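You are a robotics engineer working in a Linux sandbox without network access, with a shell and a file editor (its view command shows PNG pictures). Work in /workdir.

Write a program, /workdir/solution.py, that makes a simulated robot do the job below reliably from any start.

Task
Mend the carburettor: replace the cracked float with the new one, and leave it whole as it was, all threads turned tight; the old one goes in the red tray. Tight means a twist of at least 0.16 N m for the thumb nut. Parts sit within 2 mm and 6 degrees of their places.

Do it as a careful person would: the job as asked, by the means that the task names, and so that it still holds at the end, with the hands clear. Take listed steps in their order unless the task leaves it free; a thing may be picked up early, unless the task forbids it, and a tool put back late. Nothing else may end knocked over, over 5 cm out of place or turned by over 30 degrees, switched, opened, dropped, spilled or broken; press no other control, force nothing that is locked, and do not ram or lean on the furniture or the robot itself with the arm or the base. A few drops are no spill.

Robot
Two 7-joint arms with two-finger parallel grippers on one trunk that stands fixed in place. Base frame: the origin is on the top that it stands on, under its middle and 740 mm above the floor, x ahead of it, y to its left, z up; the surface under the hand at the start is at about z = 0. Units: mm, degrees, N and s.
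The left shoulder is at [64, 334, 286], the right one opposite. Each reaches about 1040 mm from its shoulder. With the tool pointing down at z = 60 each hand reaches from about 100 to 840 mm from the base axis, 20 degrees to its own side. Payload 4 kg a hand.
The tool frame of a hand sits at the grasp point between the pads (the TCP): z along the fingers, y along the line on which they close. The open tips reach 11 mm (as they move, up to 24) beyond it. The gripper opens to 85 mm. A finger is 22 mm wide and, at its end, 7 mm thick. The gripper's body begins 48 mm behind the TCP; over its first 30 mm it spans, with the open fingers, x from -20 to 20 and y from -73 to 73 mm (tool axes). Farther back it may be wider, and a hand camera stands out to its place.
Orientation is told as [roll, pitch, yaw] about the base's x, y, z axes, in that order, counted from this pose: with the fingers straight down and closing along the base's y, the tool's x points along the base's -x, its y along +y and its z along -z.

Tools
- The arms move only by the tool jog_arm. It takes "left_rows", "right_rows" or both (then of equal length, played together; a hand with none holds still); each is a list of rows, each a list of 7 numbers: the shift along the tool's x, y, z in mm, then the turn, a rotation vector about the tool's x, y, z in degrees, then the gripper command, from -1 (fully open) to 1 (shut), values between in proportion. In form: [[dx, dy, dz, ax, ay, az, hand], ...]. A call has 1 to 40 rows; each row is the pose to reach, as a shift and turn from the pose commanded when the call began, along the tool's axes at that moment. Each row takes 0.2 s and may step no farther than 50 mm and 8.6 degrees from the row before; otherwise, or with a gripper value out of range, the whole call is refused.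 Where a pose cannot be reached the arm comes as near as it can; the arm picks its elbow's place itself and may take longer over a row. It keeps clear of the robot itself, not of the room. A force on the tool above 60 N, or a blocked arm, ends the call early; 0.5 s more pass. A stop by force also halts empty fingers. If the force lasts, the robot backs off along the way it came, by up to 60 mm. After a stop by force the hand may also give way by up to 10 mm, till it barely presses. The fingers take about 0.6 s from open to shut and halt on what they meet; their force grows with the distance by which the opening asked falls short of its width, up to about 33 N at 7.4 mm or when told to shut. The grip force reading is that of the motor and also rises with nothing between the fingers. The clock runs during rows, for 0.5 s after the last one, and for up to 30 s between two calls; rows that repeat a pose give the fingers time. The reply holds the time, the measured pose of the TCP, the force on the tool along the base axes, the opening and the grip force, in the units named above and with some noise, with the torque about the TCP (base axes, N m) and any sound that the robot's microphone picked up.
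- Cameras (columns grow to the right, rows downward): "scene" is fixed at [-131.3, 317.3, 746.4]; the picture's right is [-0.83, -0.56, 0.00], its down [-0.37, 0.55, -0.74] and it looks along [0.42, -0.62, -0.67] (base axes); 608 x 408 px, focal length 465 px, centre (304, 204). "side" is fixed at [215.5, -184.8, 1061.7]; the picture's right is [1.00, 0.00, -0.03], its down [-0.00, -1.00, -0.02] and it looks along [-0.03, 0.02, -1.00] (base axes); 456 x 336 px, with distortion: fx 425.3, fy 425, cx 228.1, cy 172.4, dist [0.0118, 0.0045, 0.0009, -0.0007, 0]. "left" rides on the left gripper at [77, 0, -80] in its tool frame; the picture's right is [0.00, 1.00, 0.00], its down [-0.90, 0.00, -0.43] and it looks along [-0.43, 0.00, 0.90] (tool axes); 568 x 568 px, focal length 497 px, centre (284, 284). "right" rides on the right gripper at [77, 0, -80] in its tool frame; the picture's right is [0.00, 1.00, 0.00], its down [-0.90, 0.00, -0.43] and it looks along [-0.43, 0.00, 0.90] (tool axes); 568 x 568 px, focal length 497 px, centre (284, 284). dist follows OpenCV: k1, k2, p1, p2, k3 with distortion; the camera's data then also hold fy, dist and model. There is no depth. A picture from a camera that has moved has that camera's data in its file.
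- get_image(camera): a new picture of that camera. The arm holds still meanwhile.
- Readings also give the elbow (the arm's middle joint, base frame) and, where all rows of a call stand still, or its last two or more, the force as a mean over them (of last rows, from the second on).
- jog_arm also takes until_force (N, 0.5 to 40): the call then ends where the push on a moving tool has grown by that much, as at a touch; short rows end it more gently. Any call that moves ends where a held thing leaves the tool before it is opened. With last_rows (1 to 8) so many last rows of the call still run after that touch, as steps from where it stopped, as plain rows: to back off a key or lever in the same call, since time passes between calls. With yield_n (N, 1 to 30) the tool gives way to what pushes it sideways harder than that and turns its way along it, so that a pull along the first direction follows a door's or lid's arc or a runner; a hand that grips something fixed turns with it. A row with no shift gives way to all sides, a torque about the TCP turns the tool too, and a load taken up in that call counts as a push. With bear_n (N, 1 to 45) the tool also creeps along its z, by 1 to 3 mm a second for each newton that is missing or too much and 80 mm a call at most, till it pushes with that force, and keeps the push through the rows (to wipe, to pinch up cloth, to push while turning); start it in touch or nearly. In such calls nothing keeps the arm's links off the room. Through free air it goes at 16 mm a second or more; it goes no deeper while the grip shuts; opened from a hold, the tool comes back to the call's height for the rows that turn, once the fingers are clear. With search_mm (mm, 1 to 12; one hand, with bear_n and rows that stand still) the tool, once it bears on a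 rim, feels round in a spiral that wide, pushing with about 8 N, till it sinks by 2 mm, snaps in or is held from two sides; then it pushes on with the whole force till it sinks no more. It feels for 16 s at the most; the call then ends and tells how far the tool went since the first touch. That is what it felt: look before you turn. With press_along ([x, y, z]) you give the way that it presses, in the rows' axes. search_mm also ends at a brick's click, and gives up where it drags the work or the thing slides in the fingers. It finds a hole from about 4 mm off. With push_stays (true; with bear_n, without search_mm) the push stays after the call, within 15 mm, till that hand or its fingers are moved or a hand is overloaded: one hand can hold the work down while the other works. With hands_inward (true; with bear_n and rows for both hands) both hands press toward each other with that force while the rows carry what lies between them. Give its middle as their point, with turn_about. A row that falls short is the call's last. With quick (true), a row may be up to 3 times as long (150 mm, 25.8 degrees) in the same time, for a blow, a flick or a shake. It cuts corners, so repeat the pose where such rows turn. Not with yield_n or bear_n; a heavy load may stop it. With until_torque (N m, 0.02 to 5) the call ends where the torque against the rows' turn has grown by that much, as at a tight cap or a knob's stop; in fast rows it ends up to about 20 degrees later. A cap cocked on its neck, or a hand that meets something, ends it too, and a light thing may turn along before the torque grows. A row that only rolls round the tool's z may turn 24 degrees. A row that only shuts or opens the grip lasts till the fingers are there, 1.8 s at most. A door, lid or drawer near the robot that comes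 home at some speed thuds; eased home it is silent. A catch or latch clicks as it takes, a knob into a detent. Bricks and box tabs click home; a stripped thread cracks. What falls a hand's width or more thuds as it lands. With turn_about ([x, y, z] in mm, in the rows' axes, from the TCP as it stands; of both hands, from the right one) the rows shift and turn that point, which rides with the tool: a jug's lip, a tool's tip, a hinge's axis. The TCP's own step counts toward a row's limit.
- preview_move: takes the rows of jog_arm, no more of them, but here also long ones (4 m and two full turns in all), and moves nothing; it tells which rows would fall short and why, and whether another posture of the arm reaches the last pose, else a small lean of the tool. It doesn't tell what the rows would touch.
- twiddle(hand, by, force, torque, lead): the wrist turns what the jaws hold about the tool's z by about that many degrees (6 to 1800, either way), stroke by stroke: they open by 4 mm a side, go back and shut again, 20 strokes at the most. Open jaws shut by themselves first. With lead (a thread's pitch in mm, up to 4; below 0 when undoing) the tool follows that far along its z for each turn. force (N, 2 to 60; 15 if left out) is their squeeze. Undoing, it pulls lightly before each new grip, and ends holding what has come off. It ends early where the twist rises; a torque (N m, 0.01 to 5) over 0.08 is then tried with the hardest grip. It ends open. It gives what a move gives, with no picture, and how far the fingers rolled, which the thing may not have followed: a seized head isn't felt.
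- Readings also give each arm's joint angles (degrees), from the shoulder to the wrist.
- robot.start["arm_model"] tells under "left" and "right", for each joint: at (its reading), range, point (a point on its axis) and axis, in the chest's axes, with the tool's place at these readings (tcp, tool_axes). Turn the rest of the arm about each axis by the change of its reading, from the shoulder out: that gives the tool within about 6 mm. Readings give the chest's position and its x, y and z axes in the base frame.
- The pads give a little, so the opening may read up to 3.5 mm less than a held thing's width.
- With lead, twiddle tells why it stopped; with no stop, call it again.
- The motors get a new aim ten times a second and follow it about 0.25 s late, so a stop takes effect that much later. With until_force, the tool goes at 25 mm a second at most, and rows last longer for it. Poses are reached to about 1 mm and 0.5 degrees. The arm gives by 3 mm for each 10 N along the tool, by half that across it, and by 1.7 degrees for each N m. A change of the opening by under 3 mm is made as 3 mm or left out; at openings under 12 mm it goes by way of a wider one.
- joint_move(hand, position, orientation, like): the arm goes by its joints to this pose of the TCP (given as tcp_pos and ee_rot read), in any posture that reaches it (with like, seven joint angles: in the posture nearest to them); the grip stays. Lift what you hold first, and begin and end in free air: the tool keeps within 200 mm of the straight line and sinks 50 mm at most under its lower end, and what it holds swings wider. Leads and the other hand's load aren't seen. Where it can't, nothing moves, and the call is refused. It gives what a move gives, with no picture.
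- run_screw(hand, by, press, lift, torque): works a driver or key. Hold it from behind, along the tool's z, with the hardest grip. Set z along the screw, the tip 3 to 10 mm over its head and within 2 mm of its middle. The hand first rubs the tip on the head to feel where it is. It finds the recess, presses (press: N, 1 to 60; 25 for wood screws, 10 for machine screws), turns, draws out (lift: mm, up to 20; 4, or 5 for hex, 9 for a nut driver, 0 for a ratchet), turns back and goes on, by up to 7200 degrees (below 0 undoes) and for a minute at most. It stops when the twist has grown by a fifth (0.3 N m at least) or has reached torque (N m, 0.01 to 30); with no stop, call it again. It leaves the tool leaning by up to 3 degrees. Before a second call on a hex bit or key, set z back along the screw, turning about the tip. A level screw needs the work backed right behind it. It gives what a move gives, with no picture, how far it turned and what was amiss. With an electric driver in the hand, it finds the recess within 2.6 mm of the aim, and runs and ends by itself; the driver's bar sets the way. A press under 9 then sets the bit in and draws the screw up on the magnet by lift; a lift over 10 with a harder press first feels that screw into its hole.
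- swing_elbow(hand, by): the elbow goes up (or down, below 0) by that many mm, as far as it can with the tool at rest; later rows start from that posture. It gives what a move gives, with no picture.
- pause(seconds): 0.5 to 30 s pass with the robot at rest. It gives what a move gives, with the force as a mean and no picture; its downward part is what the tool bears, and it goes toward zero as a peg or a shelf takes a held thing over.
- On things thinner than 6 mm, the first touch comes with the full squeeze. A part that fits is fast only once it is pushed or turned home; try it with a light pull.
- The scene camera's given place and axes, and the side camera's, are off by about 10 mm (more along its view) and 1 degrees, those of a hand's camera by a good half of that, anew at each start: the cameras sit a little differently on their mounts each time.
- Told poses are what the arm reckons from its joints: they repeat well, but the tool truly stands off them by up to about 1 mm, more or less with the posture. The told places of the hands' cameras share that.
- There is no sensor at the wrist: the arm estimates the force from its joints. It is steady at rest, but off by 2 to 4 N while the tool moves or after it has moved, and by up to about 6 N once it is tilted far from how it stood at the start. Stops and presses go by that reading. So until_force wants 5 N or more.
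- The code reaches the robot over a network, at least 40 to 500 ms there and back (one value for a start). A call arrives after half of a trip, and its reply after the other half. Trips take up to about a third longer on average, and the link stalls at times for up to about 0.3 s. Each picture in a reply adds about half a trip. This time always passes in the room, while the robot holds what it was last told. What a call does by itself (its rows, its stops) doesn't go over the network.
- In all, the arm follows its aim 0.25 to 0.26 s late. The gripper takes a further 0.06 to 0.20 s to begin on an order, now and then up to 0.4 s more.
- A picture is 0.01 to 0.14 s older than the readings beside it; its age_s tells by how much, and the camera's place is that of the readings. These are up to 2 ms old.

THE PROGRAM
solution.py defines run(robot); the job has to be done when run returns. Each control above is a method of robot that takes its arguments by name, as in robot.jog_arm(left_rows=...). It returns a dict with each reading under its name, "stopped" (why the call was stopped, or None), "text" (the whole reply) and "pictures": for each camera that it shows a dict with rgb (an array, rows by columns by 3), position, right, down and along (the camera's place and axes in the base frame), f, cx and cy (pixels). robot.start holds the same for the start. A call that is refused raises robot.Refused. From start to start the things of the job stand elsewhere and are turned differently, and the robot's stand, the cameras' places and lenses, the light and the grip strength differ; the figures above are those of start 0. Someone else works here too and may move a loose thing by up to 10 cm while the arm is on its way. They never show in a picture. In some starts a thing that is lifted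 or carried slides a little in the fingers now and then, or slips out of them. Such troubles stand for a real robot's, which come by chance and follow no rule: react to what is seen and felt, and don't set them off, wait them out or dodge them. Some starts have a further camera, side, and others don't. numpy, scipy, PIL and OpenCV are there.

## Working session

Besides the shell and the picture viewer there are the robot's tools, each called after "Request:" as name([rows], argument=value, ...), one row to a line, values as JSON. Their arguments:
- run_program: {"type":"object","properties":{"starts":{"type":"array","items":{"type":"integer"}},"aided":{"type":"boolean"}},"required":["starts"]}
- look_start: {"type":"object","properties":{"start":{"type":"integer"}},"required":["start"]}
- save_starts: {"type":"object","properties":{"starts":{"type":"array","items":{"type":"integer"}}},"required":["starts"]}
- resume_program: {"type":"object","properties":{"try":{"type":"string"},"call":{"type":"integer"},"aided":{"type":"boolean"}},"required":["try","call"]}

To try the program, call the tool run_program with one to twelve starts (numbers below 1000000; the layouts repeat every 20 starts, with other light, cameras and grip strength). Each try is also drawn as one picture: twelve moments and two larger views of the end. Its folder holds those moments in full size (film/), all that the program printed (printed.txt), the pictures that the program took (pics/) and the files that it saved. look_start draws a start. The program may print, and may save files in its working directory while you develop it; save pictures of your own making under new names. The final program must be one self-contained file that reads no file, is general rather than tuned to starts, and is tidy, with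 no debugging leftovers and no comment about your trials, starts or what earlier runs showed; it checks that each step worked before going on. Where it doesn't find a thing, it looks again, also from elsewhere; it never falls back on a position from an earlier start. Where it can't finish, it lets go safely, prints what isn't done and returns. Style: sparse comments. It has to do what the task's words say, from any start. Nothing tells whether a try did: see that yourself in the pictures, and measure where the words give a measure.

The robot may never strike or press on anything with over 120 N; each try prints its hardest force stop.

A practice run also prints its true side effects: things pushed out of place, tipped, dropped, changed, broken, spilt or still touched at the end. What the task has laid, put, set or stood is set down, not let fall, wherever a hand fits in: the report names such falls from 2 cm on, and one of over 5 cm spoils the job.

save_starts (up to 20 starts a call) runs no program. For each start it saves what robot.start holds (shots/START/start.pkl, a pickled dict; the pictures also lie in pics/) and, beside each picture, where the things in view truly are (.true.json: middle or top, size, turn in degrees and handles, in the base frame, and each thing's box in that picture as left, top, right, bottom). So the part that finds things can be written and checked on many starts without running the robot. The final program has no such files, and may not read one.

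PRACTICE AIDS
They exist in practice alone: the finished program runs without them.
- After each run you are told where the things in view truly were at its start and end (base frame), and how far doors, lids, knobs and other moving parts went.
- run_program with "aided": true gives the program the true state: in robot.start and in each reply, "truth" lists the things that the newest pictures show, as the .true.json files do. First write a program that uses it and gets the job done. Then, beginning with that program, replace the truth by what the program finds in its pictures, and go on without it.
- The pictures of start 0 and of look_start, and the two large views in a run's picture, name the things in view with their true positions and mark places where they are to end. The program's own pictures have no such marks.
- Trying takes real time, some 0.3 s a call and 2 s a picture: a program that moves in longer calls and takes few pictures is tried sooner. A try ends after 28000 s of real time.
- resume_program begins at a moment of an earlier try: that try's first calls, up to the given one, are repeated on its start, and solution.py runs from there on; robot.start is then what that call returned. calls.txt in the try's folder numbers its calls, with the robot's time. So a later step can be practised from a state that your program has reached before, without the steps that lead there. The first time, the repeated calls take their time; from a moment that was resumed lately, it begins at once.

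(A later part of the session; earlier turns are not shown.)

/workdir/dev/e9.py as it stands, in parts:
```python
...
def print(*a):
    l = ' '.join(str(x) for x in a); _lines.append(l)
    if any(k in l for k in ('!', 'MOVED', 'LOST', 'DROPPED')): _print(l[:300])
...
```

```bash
                    return
            except Slipped:
                self.held, part.top = None, at(self.arm.p, part.kind.height)
                self.arm.open_to(part.kind.opening)
                self.find(part)
        raise Trouble(f"the {part.name} could not be brought to its place")

    def grip_pose(self, part):
        arm, kind = self.arm, part.kind
        p = part.top + UP * kind.grip
        if part.on_seat:
            return Pose(p, part.seat.heading)
        across = wrap(part.yaw - arm.outward(p), 180)
        twists = [t for t in (across, across - np.copysign(180, across)) if abs(t) < 125] if kind is COVER else range(-120, 121, 15)
        pose = self.roomiest(p, kind.opening, (part.name, "plate", "tray"), twists)
        if pose is None:
            raise Trouble(f"there is no room to grip the {part.name}")
        return self.leaning(pose)

    def leaning(self, pose):
        """The pose moved so that leaning fingers end where upright ones would."""
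        return pose.shifted(UP * (0.2 * abs(pose.lean) - 18) - 18 * self.arm.axes_of(pose)[:, 2])

    def reach(self, part):
        """Bring the open fingers round a part, looking again on the way."""
        arm = self.arm
        arm.opening = part.kind.opening
        if part.top is None:
            self.find(part)
        for _ in range(6):
            grip, expected = self.grip_pose(part), part.top
            self.travel(grip.shifted(UP * HOVER))
            if not self.measure(part, self.look(), 5 if part.on_seat else 14):
                self.find(part)
                continue
            grip = self.realigned(grip, part, expected)
            arm.move(grip.shifted(UP * HOVER))
            expected = part.top
            if arm.feel(grip.p[2], 10) and self.measure(part, self.look(), 4):
                arm.move(self.realigned(grip, part, expected))
                arm.settle()
                return
            arm.move(arm.pose.level(grip.p[2] + HOVER))
        raise Trouble(f"the fingers do not get round the {part.name}")

    def realigned(self, grip, part, expected):
        turn = wrap(part.yaw - grip.heading, 180) if part.kind is COVER else 0.0
        return Pose(grip.p + part.top - expected, grip.heading + turn, grip.lean)

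    def take(self, part):
        arm, kind = self.arm, part.kind
        self.reach(part)
        if part.seat_yaw is None and part.on_seat:
            part.seat, part.seat_yaw = Pose(part.top, arm.pose.heading), part.yaw
            if part is self.old:
                self.new.seat, self.new.seat_yaw = self.ring.seat._replace(p=at(self.ring.seat.p, kind.seat)), 0.0
        if kind is NUT and part.on_seat:
            self.unscrew(part)
        else:
            offset, turn = arm.axes.T @ (part.top - arm.p), arm.axes.T @ spin(UP * part.yaw)
            part.hold = (offset * [1, 0, 1], turn, arm.pose.lean)
            if not arm.shut(kind):
                return False
        if part.on_seat and not arm.feel(kind.seat + kind.grip + kind.lead + 6, 18):
            arm.feel(part.top[2] + kind.grip, 8)
            arm.open_to(kind.opening)
            return False
        self.held = part
        self.room.posts.pop(part.name, None)
        return True

    def unscrew(self, nut):
        """Undo the nut stroke by stroke, till a light pull lifts it."""
        arm = self.arm
        nut.hold = (UP * NUT.grip, arm.FLIP, 0.0)
        for _ in range(26):
            arm.roll(STROKE, arm.pose.p[2] - nut.top[2] - NUT.grip)
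            if not arm.shut(NUT):
                break
            arm.roll(-STROKE, -STROKE / 360)
            if nut.top[2] > NUT.seat + 4 and arm.feel(arm.pose.p[2] + 7, 7):
                return
            arm.open_to(NUT.opening)
            if not self.gauge(nut):
                nut.top = nut.top + UP * STROKE / 360
        raise Trouble(f"the {nut.name} does not come off")

    # ------------------------------------------------------------ putting down

    def set_down(self, part, pose, floor):
        """Lower the held part till it stands, and let go; False if it meets something higher up."""
        arm, kind = self.arm, part.kind
        rest = floor + kind.height + kind.grip + kind.radius * np.sin(np.radians(abs(pose.lean - part.hold[2])))
        arm.feel(rest - 5, 6)
        if arm.p[2] > rest + 13:
            arm.move(arm.pose.level(rest + HOVER))
            return False
        arm.open_to(kind.opening)
        offset, turn, _ = part.hold
        self.held, part.top = None, at(arm.p + arm.axes @ offset, floor + kind.height)
        part.yaw = bearing(arm.axes @ turn[:, 0])
        arm.move(arm.pose.level(rest + HOVER))
        return True

    def lay_aside(self, part):
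        arm, kind, lean = self.arm, part.kind, part.hold[2]
        balls = hand_balls(kind.opening)
        places = self.bare[self.room.gap(self.bare) > kind.extent + 35]
        refused = []
        for place in places[np.argsort(np.linalg.norm(places - self.carb, axis=1))]:
            pose = Pose(at(place, kind.height + kind.grip), arm.outward(place), lean)
            usable = all(arm.reaches(p, tilt) for p in (pose.p, at(place, 190)) for tilt in (0, lean))
            if not usable or self.room.clearance(arm, pose, balls) < 20 or any(apart(place, other) < 70 for other in refused):
                continue
            self.travel(pose.shifted(UP * HOVER))
            if self.set_down(part, pose, 0.0):
                if not self.measure(part, self.look(), 14):
                    self.find(part)
                return True
            refused.append(place)
        raise Trouble(f"there is no free place for the {part.name}")

    def lay_in_tray(self, part):
        arm, kind = self.arm, part.kind
        self.find_tray()
        for _ in range(5):
            place = self.tray.place
            pose = self.roomiest(at(place, TRAY_FLOOR + kind.height + kind.grip + 4), kind.opening, ("tray",))
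            if pose is None:
                raise Trouble("there is no room at the tray")
            pose = self.leaning(pose)
            self.travel(pose.shifted(UP * HOVER))
            if not self.see_tray(self.look(), place, 40):
                self.find_tray()
            elif apart(place, self.tray.place) < 7 and self.set_down(part, pose, TRAY_FLOOR):
                return self.in_tray(part)
        raise Trouble("the float could not be lowered into the tray")

    def in_tray(self, part):
        self.travel(self.arm.pose.level(130))
        view = self.look()
        if not self.measure(part, view, 16):
            self.find(part)
        elif not self.see_tray(view, self.tray.place, 40):
            self.find_tray()
        inside = abs((part.top - self.tray.place) @ spin(UP * self.tray.yaw))[:2]
        return bool(np.all(inside < np.array(TRAY[:2]) / 2 - 12))

    # ------------------------------------------------------------ fitting

    def fit(self, part):
        """Lower the held part onto its post or stud; False if it has to be taken again."""
        arm, kind = self.arm, part.kind
        clear = kind.seat + kind.grip + kind.lead + 3
        if not part.hold[2]:
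            self.travel(part.seat.level(clear + 14))
            for nudge in NUDGES:
                seen = self.in_hand(part)
                if seen is None:
                    break
                turn = wrap(part.seat_yaw - bearing(seen.axes[:, 0]), 180) if kind is COVER else 0.0
                home = Pose(part.seat.p - spin(UP * turn) @ (seen.top - arm.p) + nudge, arm.pose.heading + turn)
                arm.move(home.level(arm.pose.p[2]))
                if not arm.feel(clear, 8):
                    break
                arm.settle()
                arm.feel(home.p[2] - 2, 10)
                if kind is NUT and arm.p[2] < home.p[2] + kind.lead - 1.3 and self.start_thread():
                    return self.run_down(part)
                if kind is not NUT and arm.p[2] < home.p[2] + 3:
                    return self.leave_seated(part)
                arm.feel(clear, 18)
                arm.move(Pose(at(home.p, clear), part.seat.heading))
            arm.feel(clear + 14, 18)
        self.lay_aside(part)
        return False

    def leave_seated(self, part):
        self.arm.open_to(part.kind.opening)
        self.held, part.top, part.yaw = None, part.seat.p, part.seat_yaw
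        return self.gauge(part) and abs(part.top[2] - part.kind.seat) < 2

    def start_thread(self):
        """Turn the nut onto its stud, and try it with a light pull."""
        arm = self.arm
        arm.move(arm.pose.shifted(-0.7 * UP))
        arm.roll(STROKE, STROKE / 360)
        return not arm.feel(arm.pose.p[2] + 6, 7)

    def run_down(self, nut):
        """Screw the nut on till it has stopped sinking."""
        arm, seated = self.arm, 0
        self.held, nut.top = None, at(nut.seat.p, arm.p[2] - NUT.grip)
        for _ in range(24):
            arm.open_to(NUT.opening)
            arm.roll(-STROKE)
            if not self.gauge(nut):
                nut.top = at(nut.top, max(nut.top[2] - STROKE / 360, NUT.seat))
            seated += nut.top[2] < NUT.seat + 0.6
            if seated == 3:
                return True
            arm.move(nut.seat.level(nut.top[2] + NUT.grip))
            if not arm.shut(NUT):
                break
            arm.roll(STROKE, min(STROKE / 360, nut.top[2] - NUT.seat))
        raise Trouble(f"the {nut.name} does not go down its stud")

    def tighten(self, nut):
        arm = self.arm
        for _ in range(4):
            self.reach(nut)
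            arm.call("twiddle", hand=arm.side, by=120, force=20, lead=1.0, torque=TIGHT)
            tight = "rose to the torque" in arm.state["text"]
            arm.sync()
            arm.move(nut.seat.level(NUT.seat + NUT.grip))
            if tight and self.gauge(nut) and nut.top[2] < NUT.seat + 1.2:
                return
        raise Trouble(f"the {nut.name} does not come tight")

    def withdraw(self):
        """Set down what is still held, and lift the open hand clear."""
        arm = self.arm
        if self.held:
            with suppress(Trouble, Slipped, self.robot.Refused):
                self.lay_aside(self.held)
        if arm.load:
            with suppress(Slipped):
                arm.feel(arm.load.height + arm.load.grip - 3, 6)
            arm.open_to(min(arm.width + 14, 85))
        arm.move(*arm.arc(arm.pose, arm.pose.level(max(arm.p[2], 300))))


def run(robot):
    job = Job(robot)
    steps = list(job.steps())
    try:
        while steps:
            steps[0][1]()
            steps.pop(0)
        print("The float is replaced and both nuts are tight.")
    except (Trouble, Slipped, robot.Refused) as trouble:
        print(f"Stopped: {trouble}. Not done: " + "; ".join(name for name, _ in steps))
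    if job.arm:
        job.withdraw()
E
python - <<'E'
s=open('/workdir/dev/p0_head.py').read()
s=s.replace("import itertools\n","import itertools\nfrom contextlib import suppress\nfrom functools import partial\n")
open('/workdir/dev/p0_head.py','w').write(s)
s=open('/workdir/dev/p1_vision.py').read()
s=s.replace("FLAT, FREE, SWIVEL = np.eye(6)[:2], np.eye(6)[:3], np.eye(6)[[0, 1, 5]]","FLAT, RISE, FREE, SWIVEL = (np.eye(6)[rows] for rows in ([0, 1], [2], [0, 1, 2], [0, 1, 5]))")
s=s.replace("TRAY = (140.0, 110.0, 28.0)\n","TRAY, TRAY_FLOOR = (140.0, 110.0, 28.0), 4.0\n")
open('/workdir/dev/p1_vision.py','w').write(s)
E
cat > dev/spy.py <<'E'


import pickle as _pickle, time as _time, traceback as _tb
_lines = []; _print = print; _S = {}
np.set_printoptions(precision=1, suppress=True, linewidth=220)
def note(*a, loud=False):
    spy = _S['spy']; l = f"{len(spy.log):4d} {spy.last['t']:6.1f} " + '  ' * _S.get('depth', 0) + ' '.join(str(x) for x in a); _lines.append(l)
    if loud: _print(l[:260])
def extra(o):
    known = ('left_', 'right_', 'chest', 't:', 'right joints allow', 'left joints allow')
    return ' | '.join(l for l in o['text'].split('\n') if l and not l.startswith(known))
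class Spy:
    def __init__(s, robot):
        s._r = robot; s.start = robot.start; s.Refused = robot.Refused; s.log = []; s.last = robot.start; s.tag = ''; s.truth = robot.start.get('truth'); s.hook = None
    def __getattr__(s, name):
        def f(**kw):
            if s.hook: kw = s.hook(name, kw) or kw
            o = getattr(s._r, name)(**kw)
            if name not in ('get_image', 'preview_move'): s.last = o
            if o.get('truth') is not None: s.truth = o['truth']
            s.log.append(dict(n=len(s.log) + 1, call=name, kw=kw, tag=s.tag, out={k: v for k, v in o.items() if k != 'pictures'}))
            x = extra(o)
            if name != 'get_image' and x and 'as much as was asked' not in x: note('!', name, x[:400], loud=name != 'twiddle' or 'rose to the torque' not in x)
            return o
        return f
_TN = {'first nut': 'thumb nut', 'second nut': 'thumb nut', 'cover': 'float chamber cover'}
def _true(part, near=None):
    c = [t for t in _S['spy'].truth or [] if t['name'] == _TN.get(part.name, part.name) and 'centre' in t]
    near = part.top if near is None else near
    if not c or near is None: return ''
    t = min(c, key=lambda t: apart(t['centre'], near)); return f"true {t['centre']} yaw {t['yaw']} tilt {t['tilt']}"
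def _fmt(x):
    if isinstance(x, Part): return x.name
    if isinstance(x, Kind): return 'kind'
    if isinstance(x, View): return 'view'
    if isinstance(x, Pose): return f'P{x.p} h{x.heading:.0f} l{x.lean:.0f}'
    if isinstance(x, Fit): return f'F{x.top} s{x.support:.2f}'
    if isinstance(x, Match): return f'M{x.place} y{x.yaw:.0f} s{x.score:.2f}'
    if isinstance(x, float): return f'{x:.1f}'
    if callable(x): return x.__name__
    return str(x)
_fits = []
_refine = View.refine
def _spy_refine(s, kind, top, axes, freedoms):
    f = _refine(s, kind, top, axes, freedoms); _fits.append(f)
    _S['refs'].append(dict(n=len(_S['spy'].log), kind=[k for k in ('NUT', 'COVER', 'RING', 'NEW_FLOAT', 'OLD_FLOAT') if globals()[k] is kind][0], tag=_S['spy'].tag, top=f.top, axes=f.axes, support=f.support, dof=len(freedoms)))
    return f
View.refine = _spy_refine
_LOUD = {'find', 'find_tray_again'}
def _wrap(cls, name, enter=False):
    g = getattr(cls, name)
    def f(s, *a, **kw):
        spy = _S['spy']; args = ' '.join(_fmt(x) for x in a); old = spy.tag
        if cls is Job: spy.tag = old + '/' + name
        if enter: note('>', name, args); _S['depth'] = _S.get('depth', 0) + 1
        k = len(_fits)
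        try: r = g(s, *a, **kw)
        except Exception as e:
            if enter: _S['depth'] -= 1
            note('x', name, args, repr(e), loud=name in ('take', 'fit', 'lay_aside', 'lay_in_tray')); raise
        finally: spy.tag = old
        if enter: _S['depth'] -= 1
        arm = s if cls is Arm else s.arm; more = ''
        if name in ('measure', 'gauge'): more = f"top {a[0].top} yaw {a[0].yaw:.1f} s{max(x.support for x in _fits[k:]):.2f} {_true(a[0])}"
        if name == 'in_hand':
            exp = arm.p + arm.axes @ a[0].hold[0]; fr, fl = _fits[-2:]
            more = f"free {(fr.top - exp) @ arm.axes} pitch {turn_of(fr.axes @ (arm.axes @ a[0].hold[1]).T) @ arm.axes[:, 1]:.1f} s{fr.support:.2f} flat {(fl.top - exp) @ arm.axes} s{fl.support:.2f} off {a[0].hold[0]} {_true(a[0], exp)}"
        if name == 'see_tray': more = f"{_fmt(s.tray)} true {[(t['centre'], t['yaw']) for t in spy.truth or [] if t['name'] == 'red tray' and 'centre' in t][:1]}"
        if name == 'calibrate': more = f"mount {s.mount} carb {s.carb} shift {s.scene_shift} leaflet {_fmt(s.room.leaflet)} bare {0 if s.bare is None else len(s.bare)} {arm.side}"; _S['cal'] = dict(mount=s.mount, table=s.table, shift=s.scene_shift, side=arm.side, bare=s.bare, leaflet=tuple(s.room.leaflet or ()))
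        if cls is Arm or name == 'travel': more = f"at {arm.p} err {arm.p - arm.pose.p} tw {arm.twist(arm.pose):.0f} w {arm.width} F {arm.read('wrist_force')} g {arm.read('finger_force')} E {np.round(arm.read('elbow'))}"
        bad = r is False and name in ('measure', 'gauge', 'take', 'fit', 'shut', 'see_tray', 'set_down', 'calibrate', 'start_thread', 'leave_seated', 'in_tray') or name == 'in_hand' and r is None
        note('<' if enter else '.', name, args, '->', _fmt(r), more, loud=bad)
        return r
    setattr(cls, name, f)
for _n in ('feel', 'settle', 'shut'): _wrap(Arm, _n)
for _n in ('travel', 'measure', 'gauge', 'in_hand', 'see_tray', 'start_thread', 'leave_seated', 'in_tray', 'set_down'): _wrap(Job, _n)
for _n in ('calibrate', 'bring', 'take', 'find', 'find_tray', 'lay_aside', 'lay_in_tray', 'fit', 'tighten', 'withdraw'): _wrap(Job, _n, True)
_run = run
def _hook(spy): return None
def run(robot):
    spy = _S['spy'] = Spy(robot); _S['refs'] = []; spy.hook = _hook(spy); t0 = _time.process_time()
    try: _run(spy)
    except Exception: _print(_tb.format_exc()[-1500:])
    finally:
        _print('calls', len(spy.log), 't', spy.last['t'], 'cpu', round(_time.process_time() - t0))
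        _pickle.dump(dict(start={k: v for k, v in spy.start.items() if k != 'pictures'}, log=spy.log, refs=_S['refs'], cal=_S.get('cal')), open('log.pkl', 'wb')); open('notes.txt', 'w').write('\n'.join(_lines) + '\n')
E
cat > build.sh <<'E'
#!/bin/bash
cd /workdir/dev && cat p0_head.py p1_vision.py p2_room.py p3_motion.py p4_job.py "$@" > ../solution.py && cd .. && python -c "import solution" && wc -l solution.py
E
chmod +x build.sh; ./build.sh spy.py
```

```text
1126 solution.py
```

```bash
cd /workdir && wc -l dev/p*.py dev/spy.py solution.py && tail -5 dev/p4_job.py && python -c "import solution; print('ok')"
```

```text
    48 dev/p0_head.py
   277 dev/p1_vision.py
    37 dev/p2_room.py
   162 dev/p3_motion.py
   516 dev/p4_job.py
    86 dev/spy.py
  1126 solution.py
  2252 total
        print("The float is replaced and both nuts are tight.")
    except (Trouble, Slipped, robot.Refused) as trouble:
        print(f"Stopped: {trouble}. Not done: " + "; ".join(name for name, _ in steps))
    if job.arm:
        job.withdraw()
ok
```

Request:
run_program(starts=[0,4,14], aided=true)

```text
start 0: the program ran to its end; ended at 513 s after 355 calls; force stops 0; side effects: none; picture: runs/014_start0/film.png
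truly, at the start (base frame, mm): new float middle [249.0, 70.0, 9.0], turned 170.0 degrees; float chamber cover middle [320.0, -150.0, 104.0], turned -90.0 degrees; thumb nut middle [320.0, -112.0, 127.0], turned -90.0 degrees; thumb nut middle [320.0, -188.0, 127.0], turned -90.0 degrees; red tray top [216.0, -403.0, 4.0], turned -123.0 degrees; leaflet middle [526.0, -123.0, 133.0], turned -92.0 degrees; red tray middle [216.0, -403.0, 14.0], turned -123.0 degrees
truly, at the end (base frame, mm): new float middle [320.0, -149.0, 93.0], turned -177.0 degrees; baffle ring middle [320.0, -150.0, 110.0], turned -90.0 degrees; float chamber cover middle [170.0, -75.0, 20.0], turned -113.0 degrees; thumb nut middle [261.0, -29.0, 7.0], turned -30.0 degrees; thumb nut middle [336.0, -285.0, 7.0], turned -66.0 degrees; cracked float middle [218.0, -405.0, 13.0], turned 155.0 degrees; red tray top [216.0, -403.0, 4.0], turned -123.0 degrees; leaflet middle [526.0, -123.0, 133.0], turned -92.0 degrees; red tray middle [216.0, -403.0, 14.0], turned -123.0 degrees
 194  310.0     . measure cover view 4 -> False top [ 319.6 -149.9  120. ] yaw 90.0 s0.38 true [320.0, -150.0, 104.0] yaw -90.0 tilt 0
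 266  408.7     . measure new float view 14 -> False top [247.6  70.4  18. ] yaw 0.0 s0.01 true [208.0, 132.0, 9.0] yaw 166.0 tilt 0
 313  466.4     . measure cover view 4 -> False top [168.6 -74.9  36. ] yaw 67.0 s0.40 true [170.0, -75.0, 20.0] yaw -113.0 tilt 0
 321  474.8     . measure cover view 4 -> False top [168.4 -74.8  36. ] yaw 66.8 s0.36 true [170.0, -75.0, 20.0] yaw -113.0 tilt 0
 329  483.5     . measure cover view 4 -> False top [168.5 -75.1  36. ] yaw 67.2 s0.37 true [170.0, -75.0, 20.0] yaw -113.0 tilt 0
 337  491.9     . measure cover view 4 -> False top [168.4 -74.7  36. ] yaw 66.8 s0.37 true [170.0, -75.0, 20.0] yaw -113.0 tilt 0
 345  500.4     . measure cover view 4 -> False top [168.6 -75.   36. ] yaw 67.3 s0.39 true [170.0, -75.0, 20.0] yaw -113.0 tilt 0
 353  508.9     . measure cover view 4 -> False top [168.7 -75.   36. ] yaw 67.1 s0.38 true [170.0, -75.0, 20.0] yaw -113.0 tilt 0
 354  510.2   x take cover Trouble('the fingers do not get round the cover')
Stopped: the fingers do not get round the cover. Not done: fit the cover; fit the first nut; fit the second nut; tighten the first nut; tighten the second nut
calls 355 t 512.6 cpu 12

start 4: the program ran to its end; ended at 552 s after 359 calls; force stops 0; side effects: none; picture: runs/014_start4/film.png
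truly, at the start (base frame, mm): new float middle [469.0, -89.0, 9.0], turned 24.0 degrees; float chamber cover middle [550.0, 20.0, 104.0], turned 0.0 degrees; thumb nut middle [512.0, 20.0, 127.0], turned 0.0 degrees; thumb nut middle [588.0, 20.0, 127.0], turned 0.0 degrees; red tray top [725.0, -98.0, 4.0], turned 6.0 degrees; leaflet middle [495.0, 299.0, 133.0], turned -9.0 degrees; red tray middle [725.0, -98.0, 14.0], turned 6.0 degrees
truly, at the end (base frame, mm): new float middle [551.0, 20.0, 93.0], turned 39.0 degrees; baffle ring middle [550.0, 20.0, 110.0], turned 0.0 degrees; float chamber cover middle [545.0, -135.0, 20.0], turned 25.0 degrees; thumb nut middle [500.0, 150.0, 7.0], turned 60.0 degrees; thumb nut middle [425.0, 75.0, 7.0], turned 68.0 degrees; cracked float middle [723.0, -101.0, 13.0], turned 25.0 degrees; red tray top [725.0, -98.0, 4.0], turned 6.0 degrees; red tray middle [725.0, -98.0, 14.0], turned 6.0 degrees; leaflet middle [495.0, 299.0, 133.0], turned -9.0 degrees
 271  447.9     . gauge new float -> False top [550.5  20.4 102. ] yaw 0.0 s0.35 true [550.0, 21.0, 93.0] yaw 39.0 tilt 0
 271  447.9     . leave_seated new float -> False 
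 271  447.9   < fit new float -> False 
 317  504.5     . measure cover view 4 -> False top [ 544.8 -134.9   36. ] yaw 25.0 s0.41 true [545.0, -135.0, 20.0] yaw 25.0 tilt 0
 325  513.3     . measure cover view 4 -> False top [ 544.8 -134.8   36. ] yaw 24.4 s0.41 true [545.0, -135.0, 20.0] yaw 25.0 tilt 0
 333  522.1     . measure cover view 4 -> False top [ 544.6 -134.7   36. ] yaw 24.5 s0.43 true [545.0, -135.0, 20.0] yaw 25.0 tilt 0
 341  530.9     . measure cover view 4 -> False top [ 544.6 -134.7   36. ] yaw 24.6 s0.40 true [545.0, -135.0, 20.0] yaw 25.0 tilt 0
 349  539.7     . measure cover view 4 -> False top [ 544.7 -134.6   36. ] yaw 24.5 s0.44 true [545.0, -135.0, 20.0] yaw 25.0 tilt 0
 357  548.5     . measure cover view 4 -> False top [ 544.7 -134.6   36. ] yaw 24.5 s0.44 true [545.0, -135.0, 20.0] yaw 25.0 tilt 0
 358  549.8   x take cover Trouble('the fingers do not get round the cover')
Stopped: the fingers do not get round the cover. Not done: fit the cover; fit the first nut; fit the second nut; tighten the first nut; tighten the second nut
calls 359 t 552.2 cpu 12

start 14: the program ran to its end; ended at 968 s after 576 calls; force stops 0; side effects: none; picture: runs/014_start14/film.png
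truly, at the start (base frame, mm): new float middle [774.0, -14.0, 9.0], turned 38.0 degrees; float chamber cover middle [500.0, 30.0, 104.0], turned 180.0 degrees; thumb nut middle [538.0, 30.0, 127.0], turned 180.0 degrees; thumb nut middle [462.0, 30.0, 127.0], turned 180.0 degrees; red tray top [347.0, -54.0, 4.0], turned -157.0 degrees; leaflet middle [462.0, -303.0, 133.0], turned 173.0 degrees; red tray middle [347.0, -54.0, 14.0], turned -157.0 degrees
truly, at the end (base frame, mm): new float middle [501.0, 30.0, 93.0], turned 34.0 degrees; float chamber cover middle [500.0, 30.0, 104.0], turned 180.0 degrees; thumb nut middle [538.0, 30.0, 127.0], turned -43.0 degrees; thumb nut middle [462.0, 30.0, 127.0], turned -52.0 degrees; cracked float middle [349.0, -53.0, 13.0], turned 127.0 degrees; red tray top [347.0, -54.0, 4.0], turned -157.0 degrees; red tray middle [347.0, -54.0, 14.0], turned -157.0 degrees; leaflet middle [462.0, -303.0, 133.0], turned 173.0 degrees
 274  482.6   < fit new float -> False 
 337  568.0     ! jog_arm stopped in row 6 (left hand): the held thing left the tool; the commanded pose is now the measured one
The float is replaced and both nuts are tight.
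calls 576 t 968.0 cpu 11
```

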